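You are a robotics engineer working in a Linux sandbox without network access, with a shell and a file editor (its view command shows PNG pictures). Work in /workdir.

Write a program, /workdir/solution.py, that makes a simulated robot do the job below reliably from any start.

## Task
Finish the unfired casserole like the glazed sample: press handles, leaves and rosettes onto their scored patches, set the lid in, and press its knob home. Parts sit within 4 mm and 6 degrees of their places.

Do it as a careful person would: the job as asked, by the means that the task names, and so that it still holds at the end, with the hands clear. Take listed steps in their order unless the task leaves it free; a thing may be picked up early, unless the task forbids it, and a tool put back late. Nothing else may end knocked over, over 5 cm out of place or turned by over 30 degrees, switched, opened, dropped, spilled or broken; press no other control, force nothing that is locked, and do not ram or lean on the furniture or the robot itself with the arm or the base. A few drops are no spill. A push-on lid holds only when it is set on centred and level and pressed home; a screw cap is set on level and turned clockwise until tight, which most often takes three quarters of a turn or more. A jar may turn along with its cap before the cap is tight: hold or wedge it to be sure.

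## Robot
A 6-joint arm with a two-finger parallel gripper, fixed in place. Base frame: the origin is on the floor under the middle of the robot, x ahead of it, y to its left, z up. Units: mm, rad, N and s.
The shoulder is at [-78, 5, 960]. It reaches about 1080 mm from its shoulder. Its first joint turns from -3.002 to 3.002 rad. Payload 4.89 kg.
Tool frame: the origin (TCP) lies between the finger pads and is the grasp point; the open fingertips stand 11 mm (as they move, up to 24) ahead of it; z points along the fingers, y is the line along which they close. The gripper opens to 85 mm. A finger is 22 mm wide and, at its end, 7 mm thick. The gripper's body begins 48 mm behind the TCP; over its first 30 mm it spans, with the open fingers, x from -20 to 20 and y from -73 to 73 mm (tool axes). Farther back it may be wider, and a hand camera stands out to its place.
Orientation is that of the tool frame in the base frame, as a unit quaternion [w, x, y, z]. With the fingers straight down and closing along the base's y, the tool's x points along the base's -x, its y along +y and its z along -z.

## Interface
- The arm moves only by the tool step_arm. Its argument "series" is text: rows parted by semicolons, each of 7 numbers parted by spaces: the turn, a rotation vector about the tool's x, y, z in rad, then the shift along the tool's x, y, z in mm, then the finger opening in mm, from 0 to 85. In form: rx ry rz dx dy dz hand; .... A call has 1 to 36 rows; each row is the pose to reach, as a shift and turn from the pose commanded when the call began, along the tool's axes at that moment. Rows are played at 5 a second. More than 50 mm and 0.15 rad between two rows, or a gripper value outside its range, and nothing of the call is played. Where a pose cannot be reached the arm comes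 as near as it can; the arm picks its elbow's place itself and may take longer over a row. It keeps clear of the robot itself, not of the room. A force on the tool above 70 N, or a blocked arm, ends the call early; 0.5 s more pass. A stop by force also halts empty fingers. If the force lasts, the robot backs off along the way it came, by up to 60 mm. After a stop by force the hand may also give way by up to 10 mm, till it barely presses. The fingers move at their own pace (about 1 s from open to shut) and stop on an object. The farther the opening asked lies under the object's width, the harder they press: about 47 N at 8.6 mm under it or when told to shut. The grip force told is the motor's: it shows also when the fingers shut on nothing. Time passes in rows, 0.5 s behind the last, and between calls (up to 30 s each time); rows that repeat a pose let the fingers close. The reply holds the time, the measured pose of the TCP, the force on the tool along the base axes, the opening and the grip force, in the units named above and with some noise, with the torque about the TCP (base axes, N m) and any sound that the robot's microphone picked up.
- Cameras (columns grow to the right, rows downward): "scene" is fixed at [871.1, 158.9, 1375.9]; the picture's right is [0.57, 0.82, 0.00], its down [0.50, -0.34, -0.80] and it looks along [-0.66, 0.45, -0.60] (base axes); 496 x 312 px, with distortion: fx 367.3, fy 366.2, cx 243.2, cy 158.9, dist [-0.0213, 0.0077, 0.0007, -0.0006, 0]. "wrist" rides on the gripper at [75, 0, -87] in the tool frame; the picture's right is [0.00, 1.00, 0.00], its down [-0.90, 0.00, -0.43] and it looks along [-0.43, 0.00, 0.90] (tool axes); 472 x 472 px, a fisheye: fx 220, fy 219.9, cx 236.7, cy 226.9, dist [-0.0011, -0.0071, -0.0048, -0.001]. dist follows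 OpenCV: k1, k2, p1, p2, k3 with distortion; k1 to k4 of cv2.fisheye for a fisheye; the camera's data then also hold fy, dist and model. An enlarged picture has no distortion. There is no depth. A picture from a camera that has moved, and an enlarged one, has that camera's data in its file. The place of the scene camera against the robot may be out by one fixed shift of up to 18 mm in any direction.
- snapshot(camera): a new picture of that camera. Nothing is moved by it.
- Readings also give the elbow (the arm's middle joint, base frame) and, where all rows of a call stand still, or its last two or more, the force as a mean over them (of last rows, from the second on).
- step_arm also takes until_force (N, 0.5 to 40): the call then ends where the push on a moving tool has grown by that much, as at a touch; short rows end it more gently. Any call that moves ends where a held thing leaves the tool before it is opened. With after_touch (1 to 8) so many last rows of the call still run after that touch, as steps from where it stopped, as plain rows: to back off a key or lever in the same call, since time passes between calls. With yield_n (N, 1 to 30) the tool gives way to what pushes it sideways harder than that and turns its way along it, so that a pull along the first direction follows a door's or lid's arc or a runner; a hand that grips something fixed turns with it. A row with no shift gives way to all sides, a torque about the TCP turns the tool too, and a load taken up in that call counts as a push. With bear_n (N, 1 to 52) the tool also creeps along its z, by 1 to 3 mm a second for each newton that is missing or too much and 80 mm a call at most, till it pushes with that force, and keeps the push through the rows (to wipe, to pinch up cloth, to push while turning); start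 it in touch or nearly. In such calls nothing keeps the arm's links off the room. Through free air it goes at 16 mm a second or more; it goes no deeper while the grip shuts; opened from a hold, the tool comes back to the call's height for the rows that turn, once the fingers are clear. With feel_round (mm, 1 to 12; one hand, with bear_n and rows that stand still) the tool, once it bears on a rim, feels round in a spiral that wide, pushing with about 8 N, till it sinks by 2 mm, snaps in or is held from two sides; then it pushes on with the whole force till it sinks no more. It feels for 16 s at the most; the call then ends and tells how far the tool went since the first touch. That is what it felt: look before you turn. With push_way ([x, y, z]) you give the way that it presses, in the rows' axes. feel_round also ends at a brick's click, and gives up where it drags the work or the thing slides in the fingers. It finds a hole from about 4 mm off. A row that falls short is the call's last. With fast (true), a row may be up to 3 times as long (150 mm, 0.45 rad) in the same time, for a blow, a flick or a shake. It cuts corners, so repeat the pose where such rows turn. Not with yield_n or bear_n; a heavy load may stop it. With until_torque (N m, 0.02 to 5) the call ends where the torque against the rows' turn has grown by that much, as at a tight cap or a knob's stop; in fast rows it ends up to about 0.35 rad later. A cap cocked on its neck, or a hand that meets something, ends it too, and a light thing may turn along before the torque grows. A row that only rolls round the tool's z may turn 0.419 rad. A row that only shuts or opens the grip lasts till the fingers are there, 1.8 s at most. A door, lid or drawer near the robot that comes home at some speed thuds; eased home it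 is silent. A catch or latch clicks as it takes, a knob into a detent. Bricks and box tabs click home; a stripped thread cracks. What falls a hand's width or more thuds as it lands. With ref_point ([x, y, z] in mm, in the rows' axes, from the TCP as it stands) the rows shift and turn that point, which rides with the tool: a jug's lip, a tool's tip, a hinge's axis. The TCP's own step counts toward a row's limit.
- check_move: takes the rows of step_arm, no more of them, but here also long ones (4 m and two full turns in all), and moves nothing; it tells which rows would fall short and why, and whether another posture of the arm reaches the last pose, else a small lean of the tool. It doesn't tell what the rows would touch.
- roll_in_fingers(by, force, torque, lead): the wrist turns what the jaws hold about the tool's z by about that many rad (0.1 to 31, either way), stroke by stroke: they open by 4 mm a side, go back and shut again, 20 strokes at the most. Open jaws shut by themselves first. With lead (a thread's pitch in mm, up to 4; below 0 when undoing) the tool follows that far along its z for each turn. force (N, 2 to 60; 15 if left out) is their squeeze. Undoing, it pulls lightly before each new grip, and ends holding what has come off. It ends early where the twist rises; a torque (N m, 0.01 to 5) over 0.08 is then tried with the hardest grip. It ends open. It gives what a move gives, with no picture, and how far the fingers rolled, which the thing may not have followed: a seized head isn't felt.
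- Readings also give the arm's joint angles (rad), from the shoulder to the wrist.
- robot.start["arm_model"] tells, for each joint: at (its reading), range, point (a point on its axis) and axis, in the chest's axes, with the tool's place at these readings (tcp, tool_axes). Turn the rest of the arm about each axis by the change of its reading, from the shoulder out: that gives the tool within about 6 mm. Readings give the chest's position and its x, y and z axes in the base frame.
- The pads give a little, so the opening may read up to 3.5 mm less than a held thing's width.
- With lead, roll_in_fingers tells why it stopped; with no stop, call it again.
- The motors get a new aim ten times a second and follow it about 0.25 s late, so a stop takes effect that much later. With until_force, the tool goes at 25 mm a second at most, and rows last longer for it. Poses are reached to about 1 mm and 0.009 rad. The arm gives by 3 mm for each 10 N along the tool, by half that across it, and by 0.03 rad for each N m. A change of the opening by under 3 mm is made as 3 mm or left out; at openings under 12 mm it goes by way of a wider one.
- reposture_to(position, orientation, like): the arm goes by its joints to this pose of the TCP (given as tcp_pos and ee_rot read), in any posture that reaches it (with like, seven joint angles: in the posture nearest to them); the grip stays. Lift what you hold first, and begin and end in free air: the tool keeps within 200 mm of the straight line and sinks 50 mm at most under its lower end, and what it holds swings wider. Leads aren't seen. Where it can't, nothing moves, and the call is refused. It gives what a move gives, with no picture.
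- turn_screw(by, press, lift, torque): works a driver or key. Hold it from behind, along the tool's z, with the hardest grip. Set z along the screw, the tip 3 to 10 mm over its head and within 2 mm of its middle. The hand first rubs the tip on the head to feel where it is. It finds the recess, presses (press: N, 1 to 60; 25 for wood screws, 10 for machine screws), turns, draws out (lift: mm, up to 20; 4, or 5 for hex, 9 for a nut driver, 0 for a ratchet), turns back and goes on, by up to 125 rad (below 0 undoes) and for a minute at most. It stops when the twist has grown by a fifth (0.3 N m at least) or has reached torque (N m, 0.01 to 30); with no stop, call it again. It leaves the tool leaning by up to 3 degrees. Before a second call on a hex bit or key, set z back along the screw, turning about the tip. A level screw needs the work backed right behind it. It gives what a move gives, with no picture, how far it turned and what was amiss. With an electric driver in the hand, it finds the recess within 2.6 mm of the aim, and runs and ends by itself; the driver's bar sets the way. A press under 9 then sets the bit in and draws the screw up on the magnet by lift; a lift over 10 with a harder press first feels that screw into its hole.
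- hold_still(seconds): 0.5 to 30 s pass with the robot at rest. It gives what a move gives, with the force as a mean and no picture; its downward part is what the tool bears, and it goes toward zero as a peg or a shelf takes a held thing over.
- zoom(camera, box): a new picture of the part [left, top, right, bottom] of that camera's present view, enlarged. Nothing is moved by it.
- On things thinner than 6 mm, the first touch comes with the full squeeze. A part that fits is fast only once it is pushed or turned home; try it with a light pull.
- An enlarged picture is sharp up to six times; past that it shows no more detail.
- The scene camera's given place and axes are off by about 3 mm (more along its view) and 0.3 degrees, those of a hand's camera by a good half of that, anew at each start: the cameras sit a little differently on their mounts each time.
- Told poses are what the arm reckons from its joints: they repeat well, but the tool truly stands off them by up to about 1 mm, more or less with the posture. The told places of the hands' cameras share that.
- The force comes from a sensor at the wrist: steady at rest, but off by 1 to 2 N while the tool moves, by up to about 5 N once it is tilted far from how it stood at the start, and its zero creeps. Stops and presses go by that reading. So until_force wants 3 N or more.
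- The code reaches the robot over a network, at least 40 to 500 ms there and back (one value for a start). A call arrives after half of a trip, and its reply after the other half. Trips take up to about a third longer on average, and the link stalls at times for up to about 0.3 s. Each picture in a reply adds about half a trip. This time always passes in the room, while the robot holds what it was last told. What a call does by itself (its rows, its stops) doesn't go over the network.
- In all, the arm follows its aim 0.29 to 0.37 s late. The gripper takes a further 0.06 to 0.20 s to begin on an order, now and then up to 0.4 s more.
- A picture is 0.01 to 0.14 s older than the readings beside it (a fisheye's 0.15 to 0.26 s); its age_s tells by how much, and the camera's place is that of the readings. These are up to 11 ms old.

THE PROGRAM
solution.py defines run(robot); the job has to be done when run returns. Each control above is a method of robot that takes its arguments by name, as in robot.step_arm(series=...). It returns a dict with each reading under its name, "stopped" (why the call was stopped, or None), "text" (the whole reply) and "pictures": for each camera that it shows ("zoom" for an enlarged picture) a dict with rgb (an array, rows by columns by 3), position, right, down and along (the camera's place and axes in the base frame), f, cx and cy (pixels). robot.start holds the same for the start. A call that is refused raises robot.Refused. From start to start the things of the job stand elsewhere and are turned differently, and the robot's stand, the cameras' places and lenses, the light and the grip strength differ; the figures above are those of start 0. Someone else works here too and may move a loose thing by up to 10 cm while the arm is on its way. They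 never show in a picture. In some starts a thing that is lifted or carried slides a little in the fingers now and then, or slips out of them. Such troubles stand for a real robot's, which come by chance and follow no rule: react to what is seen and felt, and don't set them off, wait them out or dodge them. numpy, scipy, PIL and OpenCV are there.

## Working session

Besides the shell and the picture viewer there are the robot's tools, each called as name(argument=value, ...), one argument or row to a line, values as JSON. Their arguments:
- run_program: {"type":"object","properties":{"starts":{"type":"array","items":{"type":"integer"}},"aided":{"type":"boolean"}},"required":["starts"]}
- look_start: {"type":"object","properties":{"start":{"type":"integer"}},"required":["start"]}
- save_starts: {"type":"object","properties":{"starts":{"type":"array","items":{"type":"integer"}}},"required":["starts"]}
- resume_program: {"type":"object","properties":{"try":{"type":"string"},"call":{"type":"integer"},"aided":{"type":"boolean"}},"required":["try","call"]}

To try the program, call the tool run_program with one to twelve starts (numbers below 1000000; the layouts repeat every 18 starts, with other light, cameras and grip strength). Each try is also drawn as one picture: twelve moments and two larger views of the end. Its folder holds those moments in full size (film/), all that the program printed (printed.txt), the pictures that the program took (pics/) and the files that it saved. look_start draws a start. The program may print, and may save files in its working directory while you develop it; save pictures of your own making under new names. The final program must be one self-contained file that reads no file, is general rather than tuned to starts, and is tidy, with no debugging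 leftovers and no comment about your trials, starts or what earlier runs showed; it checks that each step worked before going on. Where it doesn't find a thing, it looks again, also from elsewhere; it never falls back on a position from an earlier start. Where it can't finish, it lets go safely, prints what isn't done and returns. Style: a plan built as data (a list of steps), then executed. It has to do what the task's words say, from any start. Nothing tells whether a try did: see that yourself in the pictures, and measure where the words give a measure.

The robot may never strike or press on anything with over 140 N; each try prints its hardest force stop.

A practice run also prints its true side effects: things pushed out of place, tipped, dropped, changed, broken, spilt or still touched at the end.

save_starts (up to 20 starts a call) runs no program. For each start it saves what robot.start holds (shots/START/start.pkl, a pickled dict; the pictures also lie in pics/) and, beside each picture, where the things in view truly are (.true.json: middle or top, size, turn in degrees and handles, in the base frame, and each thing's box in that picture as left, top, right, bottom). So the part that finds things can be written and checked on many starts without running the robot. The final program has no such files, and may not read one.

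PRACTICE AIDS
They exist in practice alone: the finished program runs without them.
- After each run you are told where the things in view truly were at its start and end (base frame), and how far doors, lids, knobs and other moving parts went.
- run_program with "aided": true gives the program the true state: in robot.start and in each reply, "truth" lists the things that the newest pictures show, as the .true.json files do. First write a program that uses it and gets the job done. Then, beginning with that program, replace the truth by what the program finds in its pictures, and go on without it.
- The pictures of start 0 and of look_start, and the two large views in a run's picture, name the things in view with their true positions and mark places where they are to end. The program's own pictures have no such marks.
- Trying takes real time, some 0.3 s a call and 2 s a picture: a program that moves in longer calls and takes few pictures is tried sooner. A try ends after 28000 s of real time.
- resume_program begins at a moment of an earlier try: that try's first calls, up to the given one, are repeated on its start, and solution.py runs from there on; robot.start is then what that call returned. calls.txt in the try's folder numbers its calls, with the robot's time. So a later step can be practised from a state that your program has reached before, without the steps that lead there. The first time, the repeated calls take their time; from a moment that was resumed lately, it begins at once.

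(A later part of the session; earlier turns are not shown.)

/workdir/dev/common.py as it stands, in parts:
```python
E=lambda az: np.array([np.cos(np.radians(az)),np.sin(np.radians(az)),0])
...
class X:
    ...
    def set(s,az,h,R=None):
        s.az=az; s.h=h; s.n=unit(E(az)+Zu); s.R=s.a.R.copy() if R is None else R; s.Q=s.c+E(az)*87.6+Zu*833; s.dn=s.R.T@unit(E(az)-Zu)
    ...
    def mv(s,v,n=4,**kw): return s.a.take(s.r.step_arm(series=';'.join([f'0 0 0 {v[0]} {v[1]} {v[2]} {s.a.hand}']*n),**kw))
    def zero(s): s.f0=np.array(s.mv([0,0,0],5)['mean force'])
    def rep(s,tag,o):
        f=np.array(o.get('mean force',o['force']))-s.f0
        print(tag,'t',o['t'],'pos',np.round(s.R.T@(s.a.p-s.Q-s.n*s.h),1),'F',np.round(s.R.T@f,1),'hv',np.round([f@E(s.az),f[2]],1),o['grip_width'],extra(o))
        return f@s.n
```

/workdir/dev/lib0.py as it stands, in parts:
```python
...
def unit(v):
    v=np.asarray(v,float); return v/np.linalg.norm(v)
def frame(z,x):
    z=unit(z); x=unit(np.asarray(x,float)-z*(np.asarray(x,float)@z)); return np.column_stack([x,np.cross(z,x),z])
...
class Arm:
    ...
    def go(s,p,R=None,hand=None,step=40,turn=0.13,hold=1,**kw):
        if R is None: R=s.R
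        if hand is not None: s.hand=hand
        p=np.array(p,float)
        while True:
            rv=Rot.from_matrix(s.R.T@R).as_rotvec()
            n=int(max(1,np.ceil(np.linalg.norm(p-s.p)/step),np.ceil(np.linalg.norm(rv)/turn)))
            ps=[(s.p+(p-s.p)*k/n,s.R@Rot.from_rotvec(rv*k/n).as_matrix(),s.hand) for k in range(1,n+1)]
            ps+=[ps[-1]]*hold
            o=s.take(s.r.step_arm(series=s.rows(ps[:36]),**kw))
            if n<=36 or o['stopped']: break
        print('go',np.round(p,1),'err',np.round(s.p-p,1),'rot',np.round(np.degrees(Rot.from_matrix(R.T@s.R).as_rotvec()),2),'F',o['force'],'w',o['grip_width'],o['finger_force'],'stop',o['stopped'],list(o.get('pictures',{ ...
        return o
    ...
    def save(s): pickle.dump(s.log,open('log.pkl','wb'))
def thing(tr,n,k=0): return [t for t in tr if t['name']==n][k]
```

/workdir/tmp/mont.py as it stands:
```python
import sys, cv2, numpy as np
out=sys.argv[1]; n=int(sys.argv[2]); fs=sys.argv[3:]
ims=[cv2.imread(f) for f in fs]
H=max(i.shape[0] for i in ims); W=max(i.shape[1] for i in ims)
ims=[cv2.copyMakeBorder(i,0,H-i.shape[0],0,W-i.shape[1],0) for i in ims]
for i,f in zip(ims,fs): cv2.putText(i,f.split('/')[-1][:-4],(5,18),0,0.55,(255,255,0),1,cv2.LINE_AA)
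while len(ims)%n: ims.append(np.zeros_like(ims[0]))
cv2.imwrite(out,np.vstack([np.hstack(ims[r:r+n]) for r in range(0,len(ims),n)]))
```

```bash
cd /workdir; cat runs/013_start16/printed.txt | cut -c1-220 | head -150
```

```text
===== loop handle 0 315
go [325.7 351.3 930. ] err [ 0.4  0.2 -0.4] rot [0. 0. 0.] F [-0.1, -0.4, 0.7] w 85.1 0.1 stop None []
go [410. 578. 930.] err [-0.9  0.  -0.1] rot [ 0.17  0.19 -0.18] F [-0.1, -0.6, 0.3] w 32.0 0.1 stop None []
go [410. 578. 843.] err [ 0.5 -0.1  0.7] rot [-0.12 -0.3   0.15] F [-0.3, 0.1, 0.5] w 32.0 0.0 stop None []
go [410. 578. 803.] err [-0.7  0.3 -0.2] rot [0. 0. 0.] F [0.0, 0.1, 0.7] w 32.0 0.1 stop None []
go [410. 578. 833.] err [ 0.2 -0.1 -0.1] rot [0. 0. 0.] F [0.2, 0.5, -0.3] w 11.2 50.7 stop None []
go [410. 578. 930.] err [0.4 0.3 0.4] rot [0. 0. 0.] F [0.0, 0.0, -0.4] w 11.2 50.9 stop None []
go [344.9 574.1 948.2] err [ 0.6 -0.2  0. ] rot [-0.16 -0.12 -0.01] F [0.1, 3.8, -1.7] w 11.2 50.8 stop None []
go [339.9 579.1 881.1] err [-0.7 -0.7 -0.1] rot [ 0.18 -0.07  0.02] F [-0.3, 3.8, -0.8] w 11.2 51.3 stop None []
go [327.9 591.1 864.1] err [-0.1  0.6 -0. ] rot [0. 0. 0.] F [-0.3, 3.4, -1.2] w 11.2 50.8 stop None []
go [323.4 595.6 857.7] err [ 1.8 -1.8  2.2] rot [0. 0. 0.] F [-0.2, 3.7, -1.3] w 11.2 50.8 stop stopped in row 15: the force on the tool changed by as much as was asked; the commanded pose now lies on the row's line, as 
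touch t 24.0 pos [ 0.  -0.2 -0.3] F [-0.3 -0.   0. ] hv [ 0. -0.] 11.2 
push t 25.7 pos [-0.5 -0.6  1.9] F [  2.5   2.8 -12.5] hv [ 6.8 10.8] 11.2 
    TRUE loop handle [314.0, 606.0, 843.0] 45.0 46 r 99.0 az 315.0
    TRUE unfired casserole [244.0, 676.0, 803.0] -45.0 0 r 0.0 az 0.0
open t 28.6 pos [-0.4 -0.7  2.5] F [-0.1 -0.1 -0.3] hv [0.3 0.2] 23.6 
go [342.4 576.6 884.6] err [-1.6  1.1 -3.2] rot [0. 0. 0.] F [-0.3, 3.7, -1.2] w 23.6 0.0 stop None []
    TRUE unfired casserole [244.0, 676.0, 803.0] -45.0 0 r 0.0 az 0.0
go [340.8 577.7 931.4] err [-0.2  0.3 -0.6] rot [0. 0. 0.] F [0.0, 3.6, -1.2] w 23.6 0.1 stop None []
===== clay leaf 0 279
go [340.6 578.  930. ] err [0.  0.  0.6] rot [0. 0. 0.] F [0.2, 3.8, -1.3] w 23.6 0.2 stop None []
go [354. 521. 930.] err [ 0.1 -0.4 -0.6] rot [ 0.11 -0.04 -0.23] F [-0.1, 0.5, 0.5] w 37.6 0.0 stop None []
go [354. 521. 833.] err [0.3 0.2 0. ] rot [0. 0. 0.] F [-0.3, -0.3, 0.2] w 37.6 0.0 stop None []
go [354. 521. 793.] err [-0.5  0.8  0.5] rot [-0.11  0.04  0.  ] F [0.2, 0.0, 0.9] w 37.6 0.0 stop None []
go [354. 521. 823.] err [ 0.2 -0.5 -0.3] rot [ 0.11 -0.04 -0.  ] F [-0.1, 0.1, -0.1] w 16.7 51.4 stop None []
go [354. 521. 930.] err [ 0.2 -0.4  0.2] rot [0. 0. 0.] F [-0.1, 0.2, 0.0] w 16.7 50.8 stop None []
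go [265.2 542.  941.1] err [0.4 0.4 0.2] rot [-0.06 -0.26  0.32] F [-0.1, 2.7, -1.3] w 16.7 50.6 stop None []
go [264.1 549.  874. ] err [-0.7  0.4 -0.2] rot [-0.01  0.11  0.04] F [-0.2, 3.1, -0.9] w 16.7 50.9 stop None []
go [261.5 565.7 857. ] err [ 0.4  0.1 -0.2] rot [0. 0. 0.] F [-0.2, 2.7, -1.1] w 16.7 51.1 stop None []
go [260.5 572.  850.7] err [ 0.6 -2.9  3.2] rot [0. 0. 0.] F [0.0, 2.3, -0.7] w 16.7 50.8 stop stopped in row 12: the force on the tool changed by as much as was asked; the commanded pose now lies on the row's line, as f
touch t 56.6 pos [-0.2  0.2 -1.4] F [-0.  -0.  -0.5] hv [0.3 0.3] 16.7 
push t 58.4 pos [-0.9 -0.6  0.4] F [  0.9   1.5 -11.1] hv [6.8 8.9] 16.7 
    TRUE clay leaf [259.0, 588.0, 835.0] 9.0 46 r 91.2 az 279.5
    TRUE unfired casserole [244.0, 678.0, 803.0] -45.0 0 r 0.0 az 0.0
open t 61.0 pos [-1.3 -0.3  1.1] F [ 0.2 -1.   0.2] hv [ 0.5 -0.8] 29.2 
go [264.7 545.5 877.5] err [-1.1  1.8 -3.1] rot [0. 0. 0.] F [0.0, 3.1, -1.5] w 29.2 0.1 stop None []
    TRUE unfired casserole [244.0, 678.0, 803.0] -45.0 0 r 0.0 az 0.0
go [263.6 547.3 924.4] err [-0.2 -0.9  0. ] rot [0. 0. 0.] F [-0.1, 3.4, -1.5] w 29.2 0.1 stop None []
===== clay leaf 1 171
go [263.4 546.4 930. ] err [0.4 1.  0. ] rot [0. 0. 0.] F [0.3, 3.0, -1.6] w 29.2 0.0 stop None []
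go [410. 465. 930.] err [0.2 0.3 0.3] rot [-0.26 -0.02 -0.23] F [-0.3, 0.2, 0.3] w 37.3 0.0 stop None []
go [410. 465. 833.] err [-0.3 -0.4 -0.4] rot [0. 0. 0.] F [0.0, -0.2, 0.6] w 37.3 0.1 stop None []
go [410. 465. 793.] err [-0.4  0.1 -0.2] rot [0. 0. 0.] F [-0.1, 0.0, 0.4] w 37.3 0.1 stop None []
go [410. 465. 823.] err [0.7 0.3 0. ] rot [0. 0. 0.] F [0.0, 0.3, -0.1] w 16.7 50.7 stop None []
go [410. 465. 930.] err [0.  0.1 0.1] rot [0. 0. 0.] F [-0.4, 0.0, 0.0] w 16.7 51.1 stop None []
go [110.  699.2 941.1] err [ 36.3 -28.2  -0.7] rot [ 5.3   2.96 -6.8 ] F [1.7, -2.1, -1.0] w 16.7 50.5 stop None []
go [117.  698.1 874. ] err [ 17.3 -13.8  33.4] rot [-0.02  0.63 -0.81] F [1.6, -1.9, -0.9] w 16.7 50.7 stop None []
go [133.7 695.5 857. ] err [ 0.5 -0.3 -0.3] rot [0. 0. 0.] F [1.4, -1.9, -0.8] w 16.7 51.3 stop None []
go [140.  694.5 850.7] err [-2.6  0.2  1.8] rot [0. 0. 0.] F [1.1, -1.7, -0.8] w 16.7 50.7 stop stopped in row 14: the force on the tool changed by as much as was asked; the commanded pose now lies on the row's line, as 
touch t 88.5 pos [-0.2 -0.6 -0.1] F [ 0.  -0.4 -0.3] hv [ 0.5 -0.1] 16.7 
push t 90.3 pos [-0.1 -0.6 -0.4] F [ -3.2   1.3 -12.8] hv [8.1 9.9] 16.7 
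    TRUE clay leaf [152.0, 693.0, 835.0] -92.0 40 r 93.2 az 170.7
    TRUE unfired casserole [244.0, 678.0, 803.0] -45.0 0 r 0.0 az 0.0
open t 93.5 pos [-0.1 -1.4 -0.8] F [ 0.  -2.1 -0.5] hv [ 1.8 -1.2] 29.2 
go [113.5 698.7 877.5] err [ 11.6  -1.5 -10.8] rot [ 0.31  0.76 -0.68] F [1.8, -1.8, -1.0] w 29.5 0.1 stop None []
    TRUE unfired casserole [243.0, 678.0, 803.0] -45.0 0 r 0.0 az 0.0
go [125.1 697.2 916.7] err [ 0.2  0.1 -0.4] rot [0.08 0.08 0.03] F [1.6, -1.7, -1.0] w 29.5 0.1 stop None []
===== clay rosette 0 243
go [125.3 697.3 930. ] err [-0.1  0.   0.1] rot [-0.08 -0.08 -0.03] F [1.4, -2.0, -1.3] w 29.5 0.1 stop None []
go [297. 465. 930.] err [-0.2 -0.1  0.5] rot [0.15 0.06 0.03] F [0.0, 0.3, -0.1] w 44.5 0.0 stop None []
go [297.  465.  832.5] err [-0.1  0.1  0. ] rot [-0.    0.    0.11] F [-0.1, 0.2, 0.2] w 44.5 0.1 stop None []
go [297.  465.  792.5] err [ 0.2  0.3 -0.7] rot [0. 0. 0.] F [-0.1, -0.2, 0.5] w 44.5 0.1 stop None []
go [297.  465.  822.5] err [-0.3 -0.2 -0.4] rot [0. 0. 0.] F [0.1, 0.2, -0.4] w 23.9 51.1 stop None []
go [297. 465. 930.] err [ 0.  -0.1  1. ] rot [0. 0. 0.] F [-0.1, 0.4, -0.2] w 23.9 50.9 stop None []
go [181.6 557.4 940.7] err [ 0.6 -0.1 -0.5] rot [-0.02 -0.13  0.1 ] F [0.7, 1.2, -1.6] w 23.9 51.0 stop None []
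go [184.8 563.7 873.7] err [-0.3 -0.6 -0.6] rot [ 0.04 -0.02  0.09] F [0.2, 1.5, -1.4] w 23.9 50.2 stop None []
go [192.5 578.8 856.7] err [-0.4  0.6 -0.1] rot [0. 0. 0.] F [0.4, 1.5, -1.2] w 23.9 50.7 stop None []
go [195.4 584.5 850.3] err [-0.8 -2.1  2.1] rot [0. 0. 0.] F [0.2, 1.7, -1.7] w 23.9 51.1 stop stopped in row 15: the force on the tool changed by as much as was asked; the commanded pose now lies on the row's line, as f
touch t 122.3 pos [ 0.1 -0.3 -0. ] F [0.1 0.3 0.5] hv [-0.3 -0.4] 23.9 
push t 124.0 pos [-0.8  0.3  0.4] F [ -0.6  -0.8 -11.2] hv [7.5 8.3] 23.9 
    TRUE clay rosette [202.0, 599.0, 836.0] 63.0 46 r 90.4 az 242.3
    TRUE unfired casserole [244.0, 679.0, 803.0] -45.0 0 r 0.0 az 0.0
open t 126.8 pos [-0.8  0.3  0.3] F [ 0.  -0.1  0.3] hv [-0.2 -0.2] 36.0 
go [183.2 560.6 877.2] err [ 1.4  1.7 -4.2] rot [0. 0. 0.] F [0.6, 1.5, -2.2] w 36.0 0.1 stop None []
    TRUE clay rosette [202.0, 599.0, 836.0] 63.0 46 r 89.5 az 242.0
    TRUE unfired casserole [244.0, 678.0, 803.0] -45.0 0 r 0.0 az 0.0
go [184.6 562.3 923. ] err [ 0.  -0.6  0.1] rot [0. 0. 0.] F [0.7, 1.3, -2.0] w 36.0 0.0 stop None []
===== clay rosette 1 207
go [184.6 561.7 930. ] err [-0.1  0.1 -0.3] rot [0. 0. 0.] F [0.4, 1.5, -1.8] w 36.0 0.0 stop None []
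go [353. 408. 930.] err [0.8 1.  0.7] rot [ 0.    0.   -0.48] F [-0.1, 0.3, -0.3] w 43.9 0.0 stop None []
go [353.  408.  832.5] err [0.2 0.  0.6] rot [-0.04 -0.11  0.  ] F [-0.1, 0.5, 0.3] w 43.9 0.1 stop None []
go [353.  408.  792.5] err [-0.6 -0.3 -0.9] rot [0. 0. 0.] F [0.2, 0.2, 0.2] w 43.9 0.1 stop None []
go [353.  408.  822.5] err [0.3 0.6 0.3] rot [0. 0. 0.] F [-0.1, 0.3, -0.5] w 23.9 51.2 stop None []
go [353. 408. 930.] err [-0.2 -0.4 -0.1] rot [0. 0. 0.] F [0.4, 0.1, -0.3] w 23.9 50.7 stop None []
go [123.4 616.6 940.7] err [-0.  -0.1 -0.2] rot [-0.12 -0.15  0.12] F [1.7, -0.9, -1.7] w 23.9 50.9 stop None []
go [129.7 619.8 873.7] err [-0.3 -0.1 -0.4] rot [ 0.1   0.02 -0.04] F [1.3, -0.4, -1.5] w 23.9 50.8 stop None []
go [144.8 627.5 856.7] err [ 0.6 -0.1  0. ] rot [0. 0. 0.] F [1.4, -0.4, -1.9] w 23.9 50.8 stop None []
go [150.5 630.4 850.3] err [-1.9 -0.8  1.3] rot [ 0.07 -0.11  0.09] F [1.2, -0.6, -1.6] w 23.9 50.7 stop stopped in row 16: the force on the tool changed by as much as was asked; the commanded pose now lies on the row's 
touch t 156.6 pos [0.5 0.2 0.6] F [ 0.1  0.1 -0.3] hv [0.2 0.1] 23.9 
push t 158.3 pos [0.4 0.5 0.7] F [ -0.6  -1.1 -12.2] hv [8.2 9. ] 23.9 
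    TRUE clay rosette [202.0, 599.0, 836.0] 63.0 46 r 90.4 az 242.3
    TRUE clay rosette [163.0, 638.0, 836.0] 26.0 46 r 90.8 az 206.8
    TRUE unfired casserole [244.0, 679.0, 803.0] -45.0 0 r 0.0 az 0.0
open t 160.9 pos [0.4 0.5 0.5] F [-0.2 -0.2 -0.5] hv [0.2 0.5] 36.0 heard: thud, thud
go [126.6 618.2 877.2] err [ 3.3  0.2 -4.3] rot [0. 0. 0.] F [1.4, -0.7, -1.8] w 36.0 0.1 stop None []
    TRUE clay rosette [202.0, 599.0, 836.0] 63.0 46 r 89.9 az 242.9
    TRUE unfired casserole [243.0, 679.0, 803.0] -45.0 0 r 0.0 az 0.0
go [129.9 618.4 922.9] err [-0.1  0.2  0.6] rot [0. 0. 0.] F [1.2, -0.4, -1.8] w 36.0 0.1 stop None []
===== loop handle 1 135
go [129.8 618.6 930. ] err [ 0.   0.  -0.7] rot [ 0.07 -0.11  0.09] F [1.3, -0.5, -2.1] w 36.0 0.0 stop None []
go [467. 521. 930.] err [0.  0.9 0.3] rot [-0.17 -0.19 -0.13] F [-0.2, 0.1, -0.4] w 32.0 0.1 stop None []
go [467. 521. 843.] err [0.2 0.3 0.2] rot [0. 0. 0.] F [0.3, 0.1, 0.2] w 32.0 0.1 stop None []
go [467. 521. 803.] err [-0.3 -0.3  0. ] rot [0. 0. 0.] F [0.1, 0.3, 0.5] w 32.0 0.0 stop None []
go [467. 521. 833.] err [ 0.2  0.1 -0.1] rot [0. 0. 0.] F [-0.1, 0.1, -0.3] w 11.2 51.0 stop None []
go [467. 521. 930.] err [-0.4 -0.3  0.2] rot [0. 0. 0.] F [0.2, 0.0, -0.5] w 11.2 50.8 stop None []
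go [142.1 779.9 948.2] err [ 12.9 -11.2  -2.3] rot [-1.86  0.03 -0.15] F [2.5, -2.5, -1.1] w 11.2 51.0 stop None []
go [147.1 774.9 881.1] err [ 0.2 -0.6 -0.2] rot [-0.04  0.1  -0.04] F [2.1, -2.6, -0.3] w 11.2 50.6 stop None []
go [159.1 762.9 864.1] err [0.5 0.2 0.3] rot [ 0.04 -0.1   0.04] F [1.8, -2.5, -0.6] w 11.2 51.0 stop None []
go [163.6 758.4 857.7] err [-0.8  2.   1.8] rot [0. 0. 0.] F [2.2, -2.3, -0.8] w 11.2 51.4 stop stopped in row 16: the force on the tool changed by as much as was asked; the commanded pose now lies on the row's line, as 
touch t 189.1 pos [-0.8  0.1  0.4] F [-0.5  0.2  0.2] hv [-0.  -0.2] 11.2 
push t 190.8 pos [-0.   1.4  3.1] F [-0.2  1.  -6.5] hv [5.3 3.9] 11.2 
    TRUE loop handle [173.0, 749.0, 842.0] 45.0 46 r 99.7 az 135.4
    TRUE clay rosette [202.0, 599.0, 836.0] 62.0 46 r 90.4 az 242.3
    TRUE unfired casserole [244.0, 679.0, 803.0] -45.0 0 r 0.0 az 0.0
open t 193.6 pos [0.1 1.5 2.9] F [-0.4  0.1 -0.5] hv [0.4 0.2] 23.6 
go [144.6 777.4 884.6] err [ 1.3 -0.7 -1.3] rot [0. 0. 0.] F [2.6, -2.6, -0.9] w 23.6 0.1 stop None []
    TRUE loop handle [173.0, 749.0, 842.0] 45.0 46 r 99.7 az 135.4
    TRUE clay rosette [202.0, 599.0, 836.0] 62.0 46 r 90.4 az 242.3
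    TRUE unfired casserole [244.0, 679.0, 803.0] -45.0 0 r 0.0 az 0.0
go [145.9 776.7 933.3] err [-0.1 -1.6 -9.2] rot [-0.25 -0.1  -0.02] F [2.1, -2.7, -1.1] w 23.6 0.1 stop None []
    TRUE loop handle [173.0, 749.0, 842.0] 45.0 46 r 99.7 az 135.4
    TRUE clay rosette [202.0, 599.0, 836.0] 62.0 46 r 90.4 az 242.3
    TRUE unfired casserole [244.0, 679.0, 803.0] -45.0 0 r 0.0 az 0.0
```

```bash
cd /workdir; python tmp/mont.py tmp/m.png 3 runs/013_start16/pics/*_zoom.png; ls runs/013_start16/film; cat shots/0/pics/*scene*.true.json | head -c 3500
```

```text
00_0s.png
01_17s.png
02_37s.png
03_50s.png
04_69s.png
05_89s.png
06_102s.png
07_124s.png
08_145s.png
09_163s.png
10_191s.png
11_208s.png
{"time_s": 0.0, "things": [{"name": "loop handle", "centre": [552.0, 565.0, 780.0], "size": [58.0, 16.0, 33.0], "yaw": 46.0, "tilt": 0, "foot_top_z": [764.0, 796.0], "box": [304, 238, 332, 254]}, {"name": "loop handle", "centre": [609.0, 509.0, 780.0], "size": [58.0, 16.0, 33.0], "yaw": 46.0, "tilt": 0, "foot_top_z": [764.0, 796.0], "box": [301, 271, 332, 288]}, {"name": "clay leaf", "centre": [496.0, 508.0, 769.0], "size": [32.0, 17.0, 8.0], "yaw": -44.0, "tilt": 0, "foot_top_z": [765.0, 773.0], "box": [275, 236, 283, 250]}, {"name": "clay leaf", "centre": [553.0, 452.0, 769.0], "size": [32.0, 17.0, 8.0], "yaw": -44.0, "tilt": 0, "foot_top_z": [765.0, 773.0], "box": [270, 268, 280, 283]}, {"name": "clay rosette", "centre": [440.0, 451.0, 769.0], "size": [24.0, 24.0, 8.0], "yaw": -44.0, "tilt": 0, "foot_top_z": [765.0, 773.0], "box": [235, 232, 247, 243]}, {"name": "clay rosette", "centre": [497.0, 395.0, 769.0], "size": [24.0, 24.0, 8.0], "yaw": -44.0, "tilt": 0, "foot_top_z": [765.0, 773.0], "box": [227, 263, 240, 275]}, {"name": "knobless lid", "centre": [312.0, 963.0, 757.0],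 "size": [133.0, 133.0, 35.0], "yaw": -47.0, "tilt": 0, "foot_top_z": [740.0, 775.0], "handles": [[312.0, 963.0, 769.0]], "box": [335, 129, 381, 156]}, {"name": "clay knob", "centre": [166.0, 647.0, 754.0], "size": [38.0, 38.0, 28.0], "yaw": -64.0, "tilt": 0, "foot_top_z": [740.0, 768.0], "box": [237, 143, 251, 156]}]}
```

View /workdir/tmp/m.png

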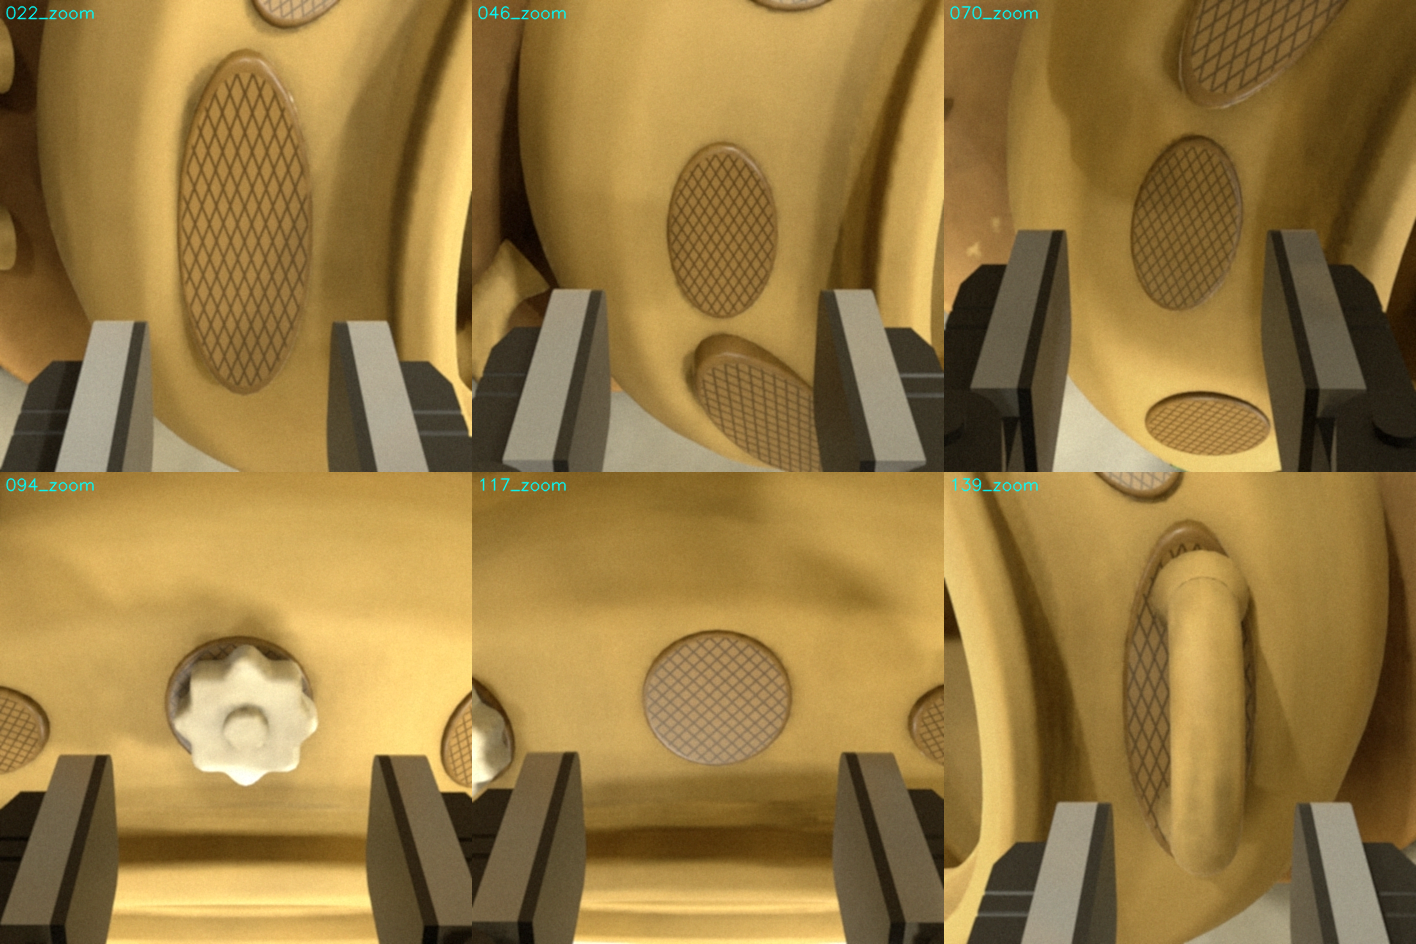

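View /workdir/runs/013_start16/film.png

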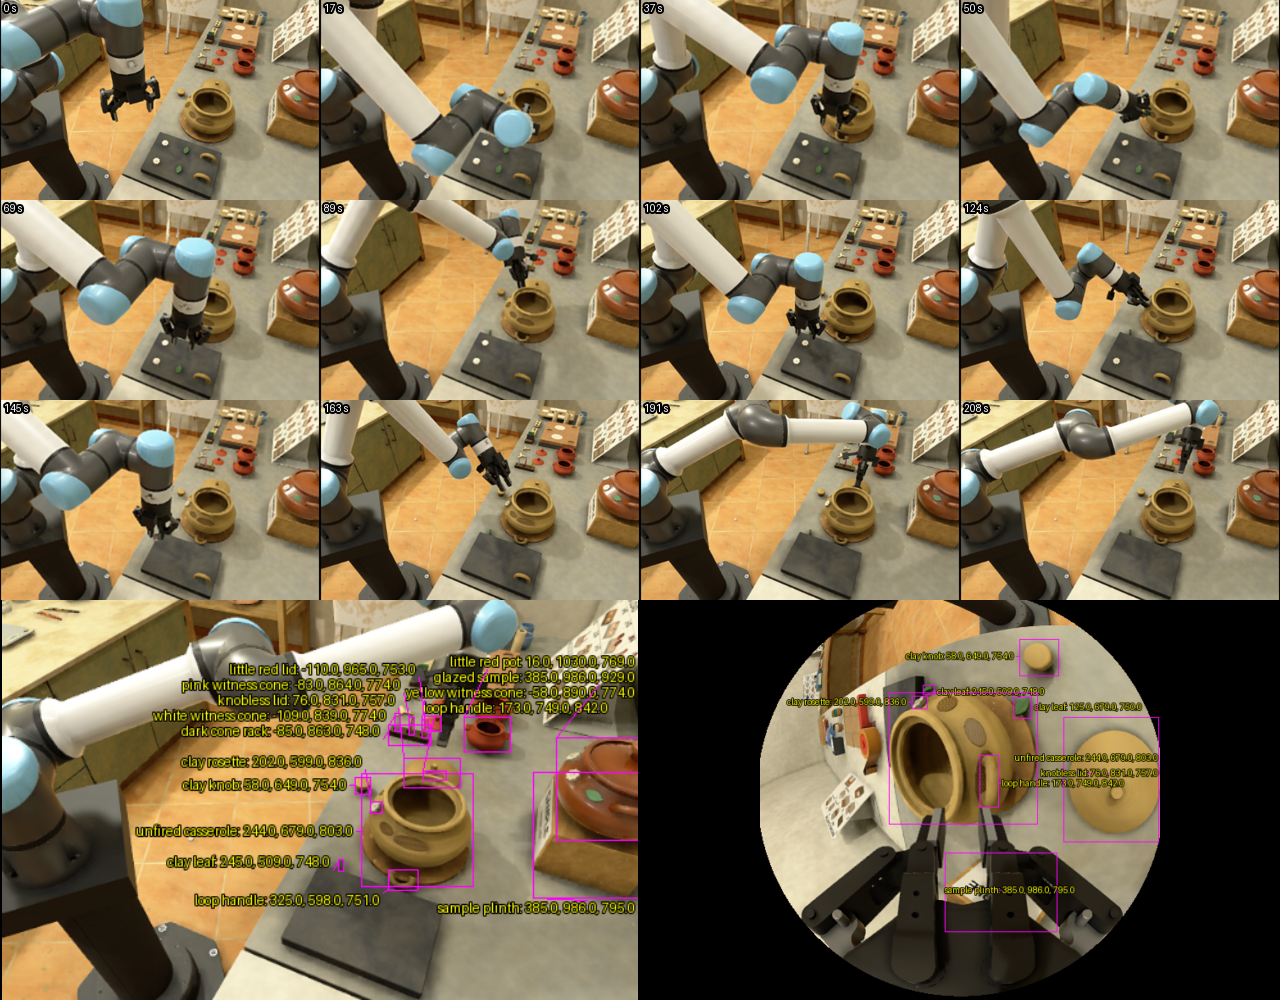

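```bash
cd /workdir; grep -E "=====|^touch|^push|^open|TRUE (loop|clay)" runs/013_start13/printed.txt | cut -c1-140; for r in 009 010 011 012; do echo "#### $r"; grep -vE "^go " runs/${r}_start8/printed.txt | cut -c1-140 | head -40; done
```

```text
===== loop handle 0 315
touch t 23.4 pos [ 0.1 -0.7 -0.5] F [ 0.4 -0.5 -0.9] hv [1.  0.3] 11.2 
push t 25.1 pos [-0.3 -0.2  1.3] F [  2.3   2.6 -12.9] hv [ 7.3 11. ] 11.2 
    TRUE loop handle [313.0, 606.0, 843.0] 45.0 46 r 98.3 az 314.6
open t 27.9 pos [-0.4 -0.3  1.9] F [-0.   0.1 -0.5] hv [0.3 0.4] 23.6 
===== clay leaf 0 279
touch t 56.2 pos [-0.2  0.2 -0.7] F [ 0.1  0.3 -0.1] hv [-0.1  0.2] 16.8 
push t 58.0 pos [-0.4  0.6  1. ] F [  0.6   1.6 -12.9] hv [ 8.  10.3] 16.8 
    TRUE clay leaf [259.0, 588.0, 836.0] 9.0 46 r 89.3 az 279.7
open t 60.8 pos [-0.4  0.   1.1] F [ 0.3 -2.  -0.2] hv [ 1.6 -1.3] 29.2 
===== clay leaf 1 171
touch t 90.6 pos [-0.1 -0.7 -0.4] F [-0.4 -0.6 -0.7] hv [0.9 0.1] 16.8 
push t 92.4 pos [ 0.3 -2.8  3.3] F [-0.2  0.5 -6. ] hv [3.9 4.6] 17.2 
    TRUE clay leaf [153.0, 693.0, 831.0] -94.0 45 r 92.4 az 170.0
open t 95.0 pos [-0.1 -2.6  3. ] F [-0.1  0.  -1.8] hv [1.3 1.3] 28.8 
===== clay rosette 0 243
touch t 124.2 pos [-0.1  0.3 -0.2] F [-0.1  0.1 -0.3] hv [0.1 0.2] 24.0 
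push t 126.0 pos [0.  0.1 0.9] F [ -2.    0.7 -10.3] hv [5.9 8.7] 24.0 
    TRUE clay rosette [202.0, 596.0, 836.0] 64.0 46 r 90.4 az 242.3
open t 128.5 pos [0.1 0.2 1.2] F [-0.1 -0.1 -0.2] hv [0.  0.2] 36.0 
    TRUE clay rosette [202.0, 596.0, 836.0] 64.0 46 r 90.4 az 242.3
===== clay rosette 1 207
touch t 157.6 pos [-0.2  0.2 -0.7] F [ 0.2  0.1 -0.2] hv [0.3 0. ] 24.0 
push t 159.3 pos [-0.5  0.5 -0.3] F [ -0.7  -0.8 -10.4] hv [6.9 7.8] 24.0 
    TRUE clay rosette [203.0, 596.0, 836.0] 64.0 46 r 90.8 az 243.2
    TRUE clay rosette [164.0, 636.0, 836.0] 27.0 46 r 89.9 az 207.1
open t 162.1 pos [-0.4  0.5 -0.4] F [-0.  -0.1 -0. ] hv [-0.  0.] 36.0 
    TRUE clay rosette [203.0, 596.0, 836.0] 64.0 46 r 90.8 az 243.2
    TRUE clay rosette [164.0, 636.0, 836.0] 27.0 46 r 89.9 az 207.1
===== loop handle 1 135
touch t 190.2 pos [0.1 0.1 0. ] F [-0.   0.1  0.1] hv [ 0.  -0.1] 11.2 
push t 191.9 pos [0.4 1.2 0.1] F [-0.6  0.6 -9. ] hv [6.8 5.9] 11.2 
    TRUE loop handle [174.0, 748.0, 843.0] 45.0 46 r 99.0 az 134.2
    TRUE clay rosette [202.0, 597.0, 836.0] 64.0 46 r 89.9 az 242.9
    TRUE clay rosette [163.0, 636.0, 836.0] 27.0 46 r 89.9 az 207.1
open t 194.7 pos [ 0.4  1.4 -0.1] F [0.2 0.  0.5] hv [-0.4 -0.4] 23.6 
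    TRUE clay rosette [202.0, 597.0, 836.0] 64.0 46 r 89.9 az 242.9
    TRUE clay rosette [163.0, 636.0, 836.0] 27.0 46 r 89.9 az 207.1
    TRUE clay rosette [202.0, 597.0, 836.0] 64.0 46 r 89.9 az 242.9
    TRUE clay rosette [163.0, 636.0, 836.0] 27.0 46 r 89.9 az 207.1
#### 009
===== loop handle 315
touch t 24.2 pos [ 0.6 -0.3  2.6] F [-0.4 -0.1 -0.6] hv [0.5 0.3] 0.0 30.3 
push t 25.8 pos [-0.1 -0.7  5.2] F [-0.3 -0.1 -0.1] hv [0.1 0. ] 0.0 30.8 
open t 28.1 pos [-0.1 -0.7  5.2] F [-0.3 -0.1 -0.1] hv [0.1 0. ] 22.1 0.0 
    TRUE unfired casserole [315.0, 675.0, 803.0] -45.0 0 r 0.0 az 0.0
===== clay leaf 279
touch t 55.9 pos [ 0.4 -0.4  0.1] F [-0.1  0.2 -0.1] hv [-0.1  0.2] 16.8 38.2 
push t 57.5 pos [ 0.4 -1.   0.1] F [ 0.1  0.3 -1.9] hv [1.1 1.6] 16.8 37.2 
open t 59.7 pos [-0.2 -0.2  0.9] F [-0.4  0.1 -0.3] hv [0.2 0.3] 26.9 0.0 
    TRUE unfired casserole [315.0, 675.0, 803.0] -45.0 0 r 0.0 az 0.0
===== clay leaf 171
touch t 85.6 pos [ 0.6  0.1 -1.2] F [ 1.2 -0.7 -0.2] hv [ 0.6 -0.4] 16.8 37.7 
push t 87.2 pos [ 0.7 -1.1 -0.3] F [ 0.5  0.4 -5. ] hv [3.2 3.8] 16.8 37.5 
open t 89.9 pos [ 0.6 -1.2 -0.2] F [ 0.9 -0.   0.1] hv [-0.  -0.1] 26.9 0.1 
    TRUE clay leaf [198.0, 694.0, 748.0] -106.0 90 r 118.5 az 170.8
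    TRUE unfired casserole [315.0, 675.0, 803.0] -45.0 0 r 0.0 az 0.0
===== clay rosette 243
touch t 116.6 pos [ 0.5  0.3 -0.5] F [-0.5  0.1 -0.3] hv [-0.1  0.6] 24.0 37.3 
push t 118.2 pos [ 0.5 -0.  -0.4] F [ 0.2  1.7 -4. ] hv [3.  2.6] 24.0 38.1 
open t 120.9 pos [ 0.5 -0.1 -0.4] F [-0.5  0.2 -0.1] hv [-0.3  0.4] 34.3 0.0 
    TRUE clay leaf [198.0, 694.0, 748.0] -106.0 90 r 118.5 az 170.8
    TRUE clay rosette [268.0, 598.0, 754.0] 79.0 0 r 90.2 az 238.6
    TRUE unfired casserole [315.0, 675.0, 803.0] -45.0 0 r 0.0 az 0.0
===== clay rosette 207
touch t 148.8 pos [-0.1  0.2 -0.9] F [ 1.1 -0.7 -0.7] hv [ 1.2 -0.3] 24.0 37.0 
push t 150.5 pos [ 0.1  0.2 -1.1] F [-0.7 -1.7 -8.3] hv [5.4 6.4] 24.0 38.0 
open t 153.1 pos [-0.1  0.4 -1.1] F [-0.2 -0.4 -1. ] hv [0.6 0.8] 34.3 0.0 
    TRUE clay leaf [198.0, 694.0, 748.0] -106.0 90 r 117.5 az 170.7
    TRUE clay rosette [268.0, 598.0, 754.0] 79.0 0 r 89.7 az 239.1
    TRUE clay rosette [234.0, 634.0, 836.0] 27.0 46 r 89.9 az 207.1
    TRUE unfired casserole [314.0, 675.0, 803.0] -45.0 0 r 0.0 az 0.0
    TRUE clay leaf [198.0, 694.0, 748.0] -106.0 90 r 117.5 az 170.7
    TRUE clay rosette [268.0, 598.0, 754.0] 79.0 0 r 89.7 az 239.1
    TRUE clay rosette [234.0, 634.0, 836.0] 27.0 46 r 89.9 az 207.1
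    TRUE unfired casserole [314.0, 675.0, 803.0] -45.0 0 r 0.0 az 0.0
#### 010
touch t 89.5 pos [ 0.  0. -0.] F [0.1 0.4 0. ] hv [-0.3  0.2] 11.3 
push 4 t 90.7 pos [-0.1  0.   0.1] F [ 2.6  1.6 -8. ] hv [4.5 6.8] 11.3 
back t 91.9 pos [-0.1  0.   0.3] F [-0.6  2.1 -4.1] hv [1.4 4.4] 11.3 
  pull t 93.3 pos [ 0.1 -0.4  0.3] F [-0.1  0.7 -1.8] hv [0.7 1.7] 11.3 
  pull t 94.8 pos [ 0.2 -0.6  0.4] F [-0.4 -0.  -0.2] hv [0.1 0.1] 11.3 
  pull t 96.2 pos [ 0.4 -0.6 -0.9] F [-0.4  0.4  0.6] hv [-0.7 -0.1] 11.3 
  pull t 97.6 pos [-0.1 -0.7 -2.4] F [0.1 0.2 0.3] hv [-0.4 -0.1] 11.3 
  pull t 99.0 pos [-0.1  0.2 -2.9] F [0.3 0.3 0.3] hv [-0.4  0. ] 11.3 
    TRUE loop handle [387.0, 610.0, 846.0] 45.0 46
    TRUE clay leaf [338.0, 563.0, 744.0] -151.0 0
    TRUE unfired casserole [316.0, 681.0, 803.0] -45.0 0
touch t 102.0 pos [0.  0.2 0.2] F [ 0.2  0.8 -0.2] hv [-0.4  0.8] 11.3 
push 6 t 103.2 pos [-0.2 -0.5  0.8] F [  3.3   7.3 -11.5] hv [ 3.  13.2] 11.3 
back t 104.4 pos [-0.2 -0.8  1.3] F [-0.7  0.7 -2.3] hv [1.1 2.2] 11.3 
  pull t 105.9 pos [ 0.3 -0.9  1.3] F [ 0.1  0.3 -0.3] hv [-0.   0.4] 11.3 
  pull t 107.4 pos [-0.4 -1.7  0.7] F [ 0.2 -0.2  0.1] hv [ 0.1 -0.2] 11.3 
  pull t 108.8 pos [ 0.5 -1.2 -0.5] F [-0.2  0.1 -0. ] hv [-0.1  0.1] 11.3 
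  pull t 110.2 pos [ 0.1 -1.2 -1.5] F [-0.3 -0.1  0.4] hv [-0.2 -0.4] 11.3 
  pull t 111.6 pos [-0.2 -1.  -3.1] F [ 0.1 -0.2  0.9] hv [-0.5 -0.8] 11.3 
    TRUE loop handle [389.0, 609.0, 846.0] 45.0 46
    TRUE clay leaf [338.0, 563.0, 744.0] -151.0 0
    TRUE unfired casserole [316.0, 680.0, 803.0] -45.0 0
touch t 114.6 pos [ 0.3 -0.6  1.6] F [0.1 0.2 0.7] hv [-0.6 -0.4] 11.3 
push 8 t 115.8 pos [ 0.3 -4.1  8.1] F [ 0.3  0.1 -4.4] hv [3.  3.2] 10.8 
back t 117.0 pos [ 1.1 -1.3  3.8] F [0.1 0.5 1. ] hv [-1.  -0.4] 10.8 
  pull t 118.4 pos [ 0.4 -1.3  2.4] F [0.2 0.2 0.7] hv [-0.6 -0.3] 10.8 
  pull t 119.8 pos [ 0.  -2.1  1.9] F [0.5 0.1 0.4] hv [-0.4 -0.2] 10.8 
  pull t 121.3 pos [ 0.  -1.4  1. ] F [0.6 0.4 0.6] hv [-0.7 -0.1] 10.8 
  pull t 122.7 pos [ 0.7 -1.6 -0.6] F [0.8 0.3 0.4] hv [-0.5 -0.1] 10.8 
  pull t 124.1 pos [-0.1 -1.5 -2. ] F [ 0.5 -0.1  0.1] hv [-0.  -0.1] 10.8 
    TRUE loop handle [390.0, 606.0, 848.0] 45.0 45
    TRUE clay leaf [338.0, 563.0, 744.0] -151.0 0
    TRUE unfired casserole [316.0, 680.0, 803.0] -45.0 0
touch t 128.6 pos [ 0.7 -1.1  5.5] F [ 0.   0.2 -0.1] hv [-0.1  0.2] 10.8 
push 10 t 129.8 pos [ 0.6 -1.2  6.4] F [  4.8   8.4 -18.5] hv [ 7.1 19. ] 10.8 
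back t 131.1 pos [ 0.4 -1.3  7.2] F [ 1.9  0.2 -2.2] hv [1.4 1.6] 10.8 
  pull t 132.5 pos [ 0.1 -2.4  6.6] F [0.2 0.5 0.2] hv [-0.5  0.2] 10.8 
  pull t 133.9 pos [ 0.1 -1.4  5.9] F [-0.1  0.4  0.4] hv [-0.5  0. ] 10.8 
  pull t 135.3 pos [ 0.6 -1.5  4.3] F [-0.4  0.6  0.6] hv [-0.9  0. ] 10.8 
  pull t 136.7 pos [ 0.7 -1.5  4.2] F [-0.4  0.6  0.7] hv [-0.9 -0. ] 10.8 
#### 011
held t 151.9 pos [-0.7  0.5 -0.5] F [ -0.1  -1.  -10.1] hv [7.1 7.2] 24.0 
pull t 153.3 pos [-0.2  0.4 -0.9] F [-2.5  0.2 -7.9] hv [3.9 7.3] 24.0 
pull t 154.7 pos [ 0.4  0.7 -1.4] F [ 0.4 -1.4 -7.7] hv [5.7 5.2] 24.0 
pull t 156.1 pos [ 0.7  0.6 -1.7] F [ 0.4  1.  -4.8] hv [3.7 3.1] 24.0 
pull t 157.6 pos [ 1.2  0.4 -2.2] F [ 1.7  0.4 -6.2] hv [5.5 3.2] 24.0 
pull t 159.0 pos [ 1.4  0.2 -2.4] F [ 1.8  1.4 -2.8] hv [3.3 0.7] 24.0 
pull t 160.4 pos [ 0.7  0.3 -3.4] F [-0.1 -0.5 -0.7] hv [0.4 0.6] 24.0 
pull t 161.8 pos [ 0.7  0.3 -3.4] F [-0.1 -0.4 -0.7] hv [0.4 0.6] 24.0 
pull t 163.2 pos [ 0.9  0.1 -4.8] F [ 0.  -0.4 -0.1] hv [0.1 0.1] 24.0 
pull t 164.7 pos [ 0.2  0.2 -5.6] F [ 0.1 -0.3 -0.1] hv [0.2 0. ] 24.0 
pull t 166.1 pos [ 0.7  0.2 -7.3] F [ 0.3 -0.3  0. ] hv [ 0.2 -0.2] 24.0 
pull t 167.5 pos [ 0.7  0.2 -7.3] F [ 0.3 -0.3  0.3] hv [ 0.  -0.4] 24.0 
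pull t 168.9 pos [ 1.   0.2 -9.1] F [ 0.3 -0.2 -0.3] hv [ 0.4 -0. ] 24.0 
pull t 170.3 pos [ 0.2  0.2 -9.8] F [ 0.1 -0.1 -0.1] hv [0.1 0. ] 24.0 
pull t 171.7 pos [  1.2   0.2 -10.8] F [ 0.1 -0.5  0.4] hv [-0.2 -0.3] 24.0 
    TRUE clay rosette [227.0, 630.0, 842.0] 28.0 46 r 96.2 az 207.9
    TRUE unfired casserole [312.0, 675.0, 803.0] -44.0 0 r 0.0 az 0.0
#### 012
touch t 89.5 pos [ 0.1  0.  -0. ] F [ 0.5  0.3 -0. ] hv [-0.2  0.2] 11.3 
push t 91.1 pos [0.1 0.2 0.8] F [ 1.4  1.8 -8.9] hv [5.  7.6] 11.3 
open t 93.8 pos [ 0.6 -0.   0.9] F [ 0.  -0.1  0.6] hv [-0.3 -0.5] 25.7 
    TRUE unfired casserole [315.0, 681.0, 803.0] -45.0 0 r 0.0 az 0.0
```

```bash
cd /workdir; sed -i "s/^        print('go',np.round(p,1)/        if o['stopped'] and 'until_force' not in kw: print('go',np.round(p,1)/" dev/lib0.py
cat > dev/e11.py <<'EOF'
def pose(x,name):
    o=x.r.snapshot(camera='scene'); out=[]
    for t in o['truth']:
        if t['name']=='unfired casserole': x.c[:2]=t['centre'][:2]
    for t in o['truth']:
        d=np.array(t['centre'])-x.c
        if np.hypot(*d[:2])<135 and t['centre'][2]>790 and t['name']!='unfired casserole':
            out.append(f"{t['name'][5:9]} r{np.hypot(*d[:2]):.1f} az{np.degrees(np.arctan2(d[1],d[0]))%360:.1f} z{t['centre'][2]:.0f} y{t['yaw']:.0f} t{t['tilt']}")
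    print('   ',x.c[:2],' | '.join(out))
def run(robot):
    tr=robot.start['truth']
    x=X(robot,thing(tr,'unfired casserole')['centre'][:2],0,0); a=x.a
    for name,k,az,h,w,D,flip in (('loop handle',0,315,38,12,6,1),('clay leaf',0,279,27.5,17,5,1),('clay leaf',1,171,27.5,17,5,1),('clay rosette',0,243,27.5,24,5,0),('clay rosette',1,207,27.5,24,5,0),('loop handle',1,135,38,12,5,0)):
        print('=====',name,k,az)
        t=thing(tr,name,k); P=np.array(t['centre'],float); P[2]=765+h
        R=frame(-Zu,E(t['yaw']+180))
        n=unit(E(az)+Zu); tg=E(az+90); tg=tg*np.sign(tg@R[:,0]); R2=frame(-n,tg)
        if 'ros' in name: R2=frame(-n,-Zu)
        R=frame(-Zu,E(t['yaw']+180+180*flip))
        a.go([*a.p[:2],930]); a.go([*P[:2],930],R,hand=w+20); a.go(P+[0,0,40])
        t2=thing(robot.snapshot(camera='scene')['truth'],name,k)
        if t2['centre']!=t['centre']:
            print('MOVED'); t=t2; P[:2]=t['centre'][:2]; R=frame(-Zu,E(t['yaw']+180+180*flip)); a.go(P+[0,0,40],R)
        a.go(P,step=10)
        a.hand=0; x.mv([0,0,0],6)
        a.go(P+[0,0,30],step=15)
        x.set(az,h,R2); Q=x.Q
        a.go([*P[:2],930])
        if flip: a.go(a.p,frame(-Zu,E(t['yaw']+180+(90 if 0 else -90)*np.sign(-1))) if 0 else frame(-Zu,tg))
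        a.go(Q+n*(h+25)+Zu*50,R2); a.go(Q+n*(h+20)); a.go(Q+n*(h+6),step=20); x.zero()
        a.go(Q+n*(h-3),step=0.5,until_force=2)
        d=np.array([0,0,1.])+0.25*x.dn
        x.rep('push',x.mv(d*D,5)); pose(x,name)
        a.hand=w+8; x.rep('open',x.mv([0,0,0],5))
        a.go(Q+n*(h+35),step=10); pose(x,name); a.go(a.p+Zu*50)
    robot.hold_still(seconds=10); pose(x,name)
    a.save()
EOF
cat dev/lib0.py dev/common.py dev/e11.py > solution.py
```

```text
(no output)
```

run_program(
  starts=[16],
  aided=true,
)

```text
start 16: the program ran to its end; ended at 224 s after 122 calls; force stops 0; side effects: cas leaf1 on the floor; picture: runs/014_start16/film.png
truly, at the start (base frame, mm): loop handle middle [410.0, 578.0, 780.0], turned 45.0 degrees; loop handle middle [467.0, 521.0, 780.0], turned 45.0 degrees; clay leaf middle [354.0, 521.0, 769.0], turned -45.0 degrees; clay leaf middle [410.0, 465.0, 769.0], turned -45.0 degrees; clay rosette middle [297.0, 465.0, 769.0], turned -45.0 degrees; clay rosette middle [353.0, 408.0, 769.0], turned -45.0 degrees; knobless lid middle [76.0, 831.0, 757.0], turned -4.0 degrees; clay knob middle [58.0, 649.0, 754.0], turned -123.0 degrees; slate slab middle [382.0, 493.0, 752.0], turned -45.0 degrees; red tape gun middle [562.0, 342.0, 769.0], turned 55.0 degrees; unfired casserole middle [244.0, 675.0, 803.0], turned -45.0 degrees
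truly, at the end (base frame, mm): loop handle middle [389.0, 675.0, 747.0], turned 165.0 degrees; loop handle middle [467.0, 521.0, 780.0], turned 45.0 degrees; clay leaf middle [265.0, 593.0, 758.0], turned -166.0 degrees; clay rosette middle [297.0, 465.0, 769.0], turned -45.0 degrees; clay rosette middle [353.0, 408.0, 769.0], turned -45.0 degrees; knobless lid middle [76.0, 831.0, 757.0], turned -4.0 degrees; clay knob middle [58.0, 649.0, 754.0], turned -123.0 degrees; unfired casserole middle [256.0, 680.0, 803.0], turned -44.0 degrees; yellow witness cone middle [-58.0, 890.0, 774.0], turned -45.0 degrees; pink witness cone middle [-83.0, 864.0, 774.0], turned -45.0 degrees; glazed sample middle [385.0, 986.0, 929.0], turned -45.0 degrees; dark cone rack middle [-85.0, 863.0, 748.0], turned 45.0 degrees; white witness cone middle [-109.0, 839.0, 774.0], turned -45.0 degrees; little red pot middle [16.0, 1030.0, 769.0], turned -45.0 degrees; sample plinth middle [385.0, 986.0, 795.0], turned -45.0 degrees; little red lid middle [-110.0, 965.0, 753.0], turned -45.0 degrees
truly, parts that move: brown carton left wall turns from 90 (shut) to 0 (open) degrees: 2 at the start, 2 to 2 on the way, 2 at the end; brown carton left top flap turns from 90 (shut) to 0 (open) degrees: 0 at the start, 0 to 0 on the way, 0 at the end
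===== loop handle 0 315
push t 34.4 pos [-0.4 -1.5  4. ] F [-0.1  0.4 -2.8] hv [1.6 2.2] 10.8 
    [243. 676.] hand r98.3 az314.6 z841 y-135 t45
open t 36.8 pos [-0.1 -1.4  5.3] F [ 0.2  0.3 -0.3] hv [-0.   0.4] 19.6 
    [244. 675.] hand r130.1 az315.0 z863 y-136 t45
===== clay leaf 0 279
push t 70.5 pos [-0.6  0.3  0.4] F [-0.6  0.9 -9.8] hv [6.3 7.6] 16.7 
    [244. 676.] leaf r91.1 az278.8 z836 y-171 t46
open t 73.1 pos [-0.7  0.4  0.6] F [-0.3  0.1  0. ] hv [-0.1  0.1] 25.6 
    [244. 676.] 
===== clay leaf 1 171
go [120.8 695.5 920.1] err [-0.2  0.7 -0.4] rot [ 0.04 -0.14 -0.2 ] F [2.2, -2.3, -1.2] w 0.0 41.2 stop stopped in row 11: the held thing left the tool; the commanded pose is now the measured one []
push t 107.6 pos [ 0.2 -1.3  6.2] F [-1.4  0.1 -4.6] hv [3.2 3.4] 0.0 
    [247. 676.] 
open t 110.2 pos [-0.2 -1.4  7.8] F [-0.3 -1.1 -1.8] hv [2.1 0.5] 24.8 
    [249. 676.] 
===== clay rosette 0 243
push t 151.8 pos [0.7 3.5 4.2] F [-0.2 -0.  -1.1] hv [0.6 0.9] 0.0 
    [249. 676.] 
open t 154.4 pos [-0.5  4.5  3.4] F [ 0.4  0.4 -5.6] hv [4.3 3.7] 32.4 
    [250. 677.] 
===== clay rosette 1 207
push t 180.1 pos [-1.1 -0.7  5.2] F [-0.7  0.6 -8.3] hv [5.4 6.3] 0.0 
    [254. 680.] 
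open t 182.6 pos [-0.6 -1.5  7. ] F [-0.  -0.1 -1.3] hv [0.9 0.9] 32.0 
    [256. 680.] 
===== loop handle 1 135
push t 207.3 pos [-2.3 -0.8  6.8] F [0.4 0.5 0.2] hv [ 0.2 -0.4] 0.0 
    [256. 680.] 
open t 209.7 pos [-2.3 -0.7  6.9] F [0.5 0.5 0.1] hv [ 0.3 -0.5] 20.0 
    [256. 680.] 
    [256. 680.]
```

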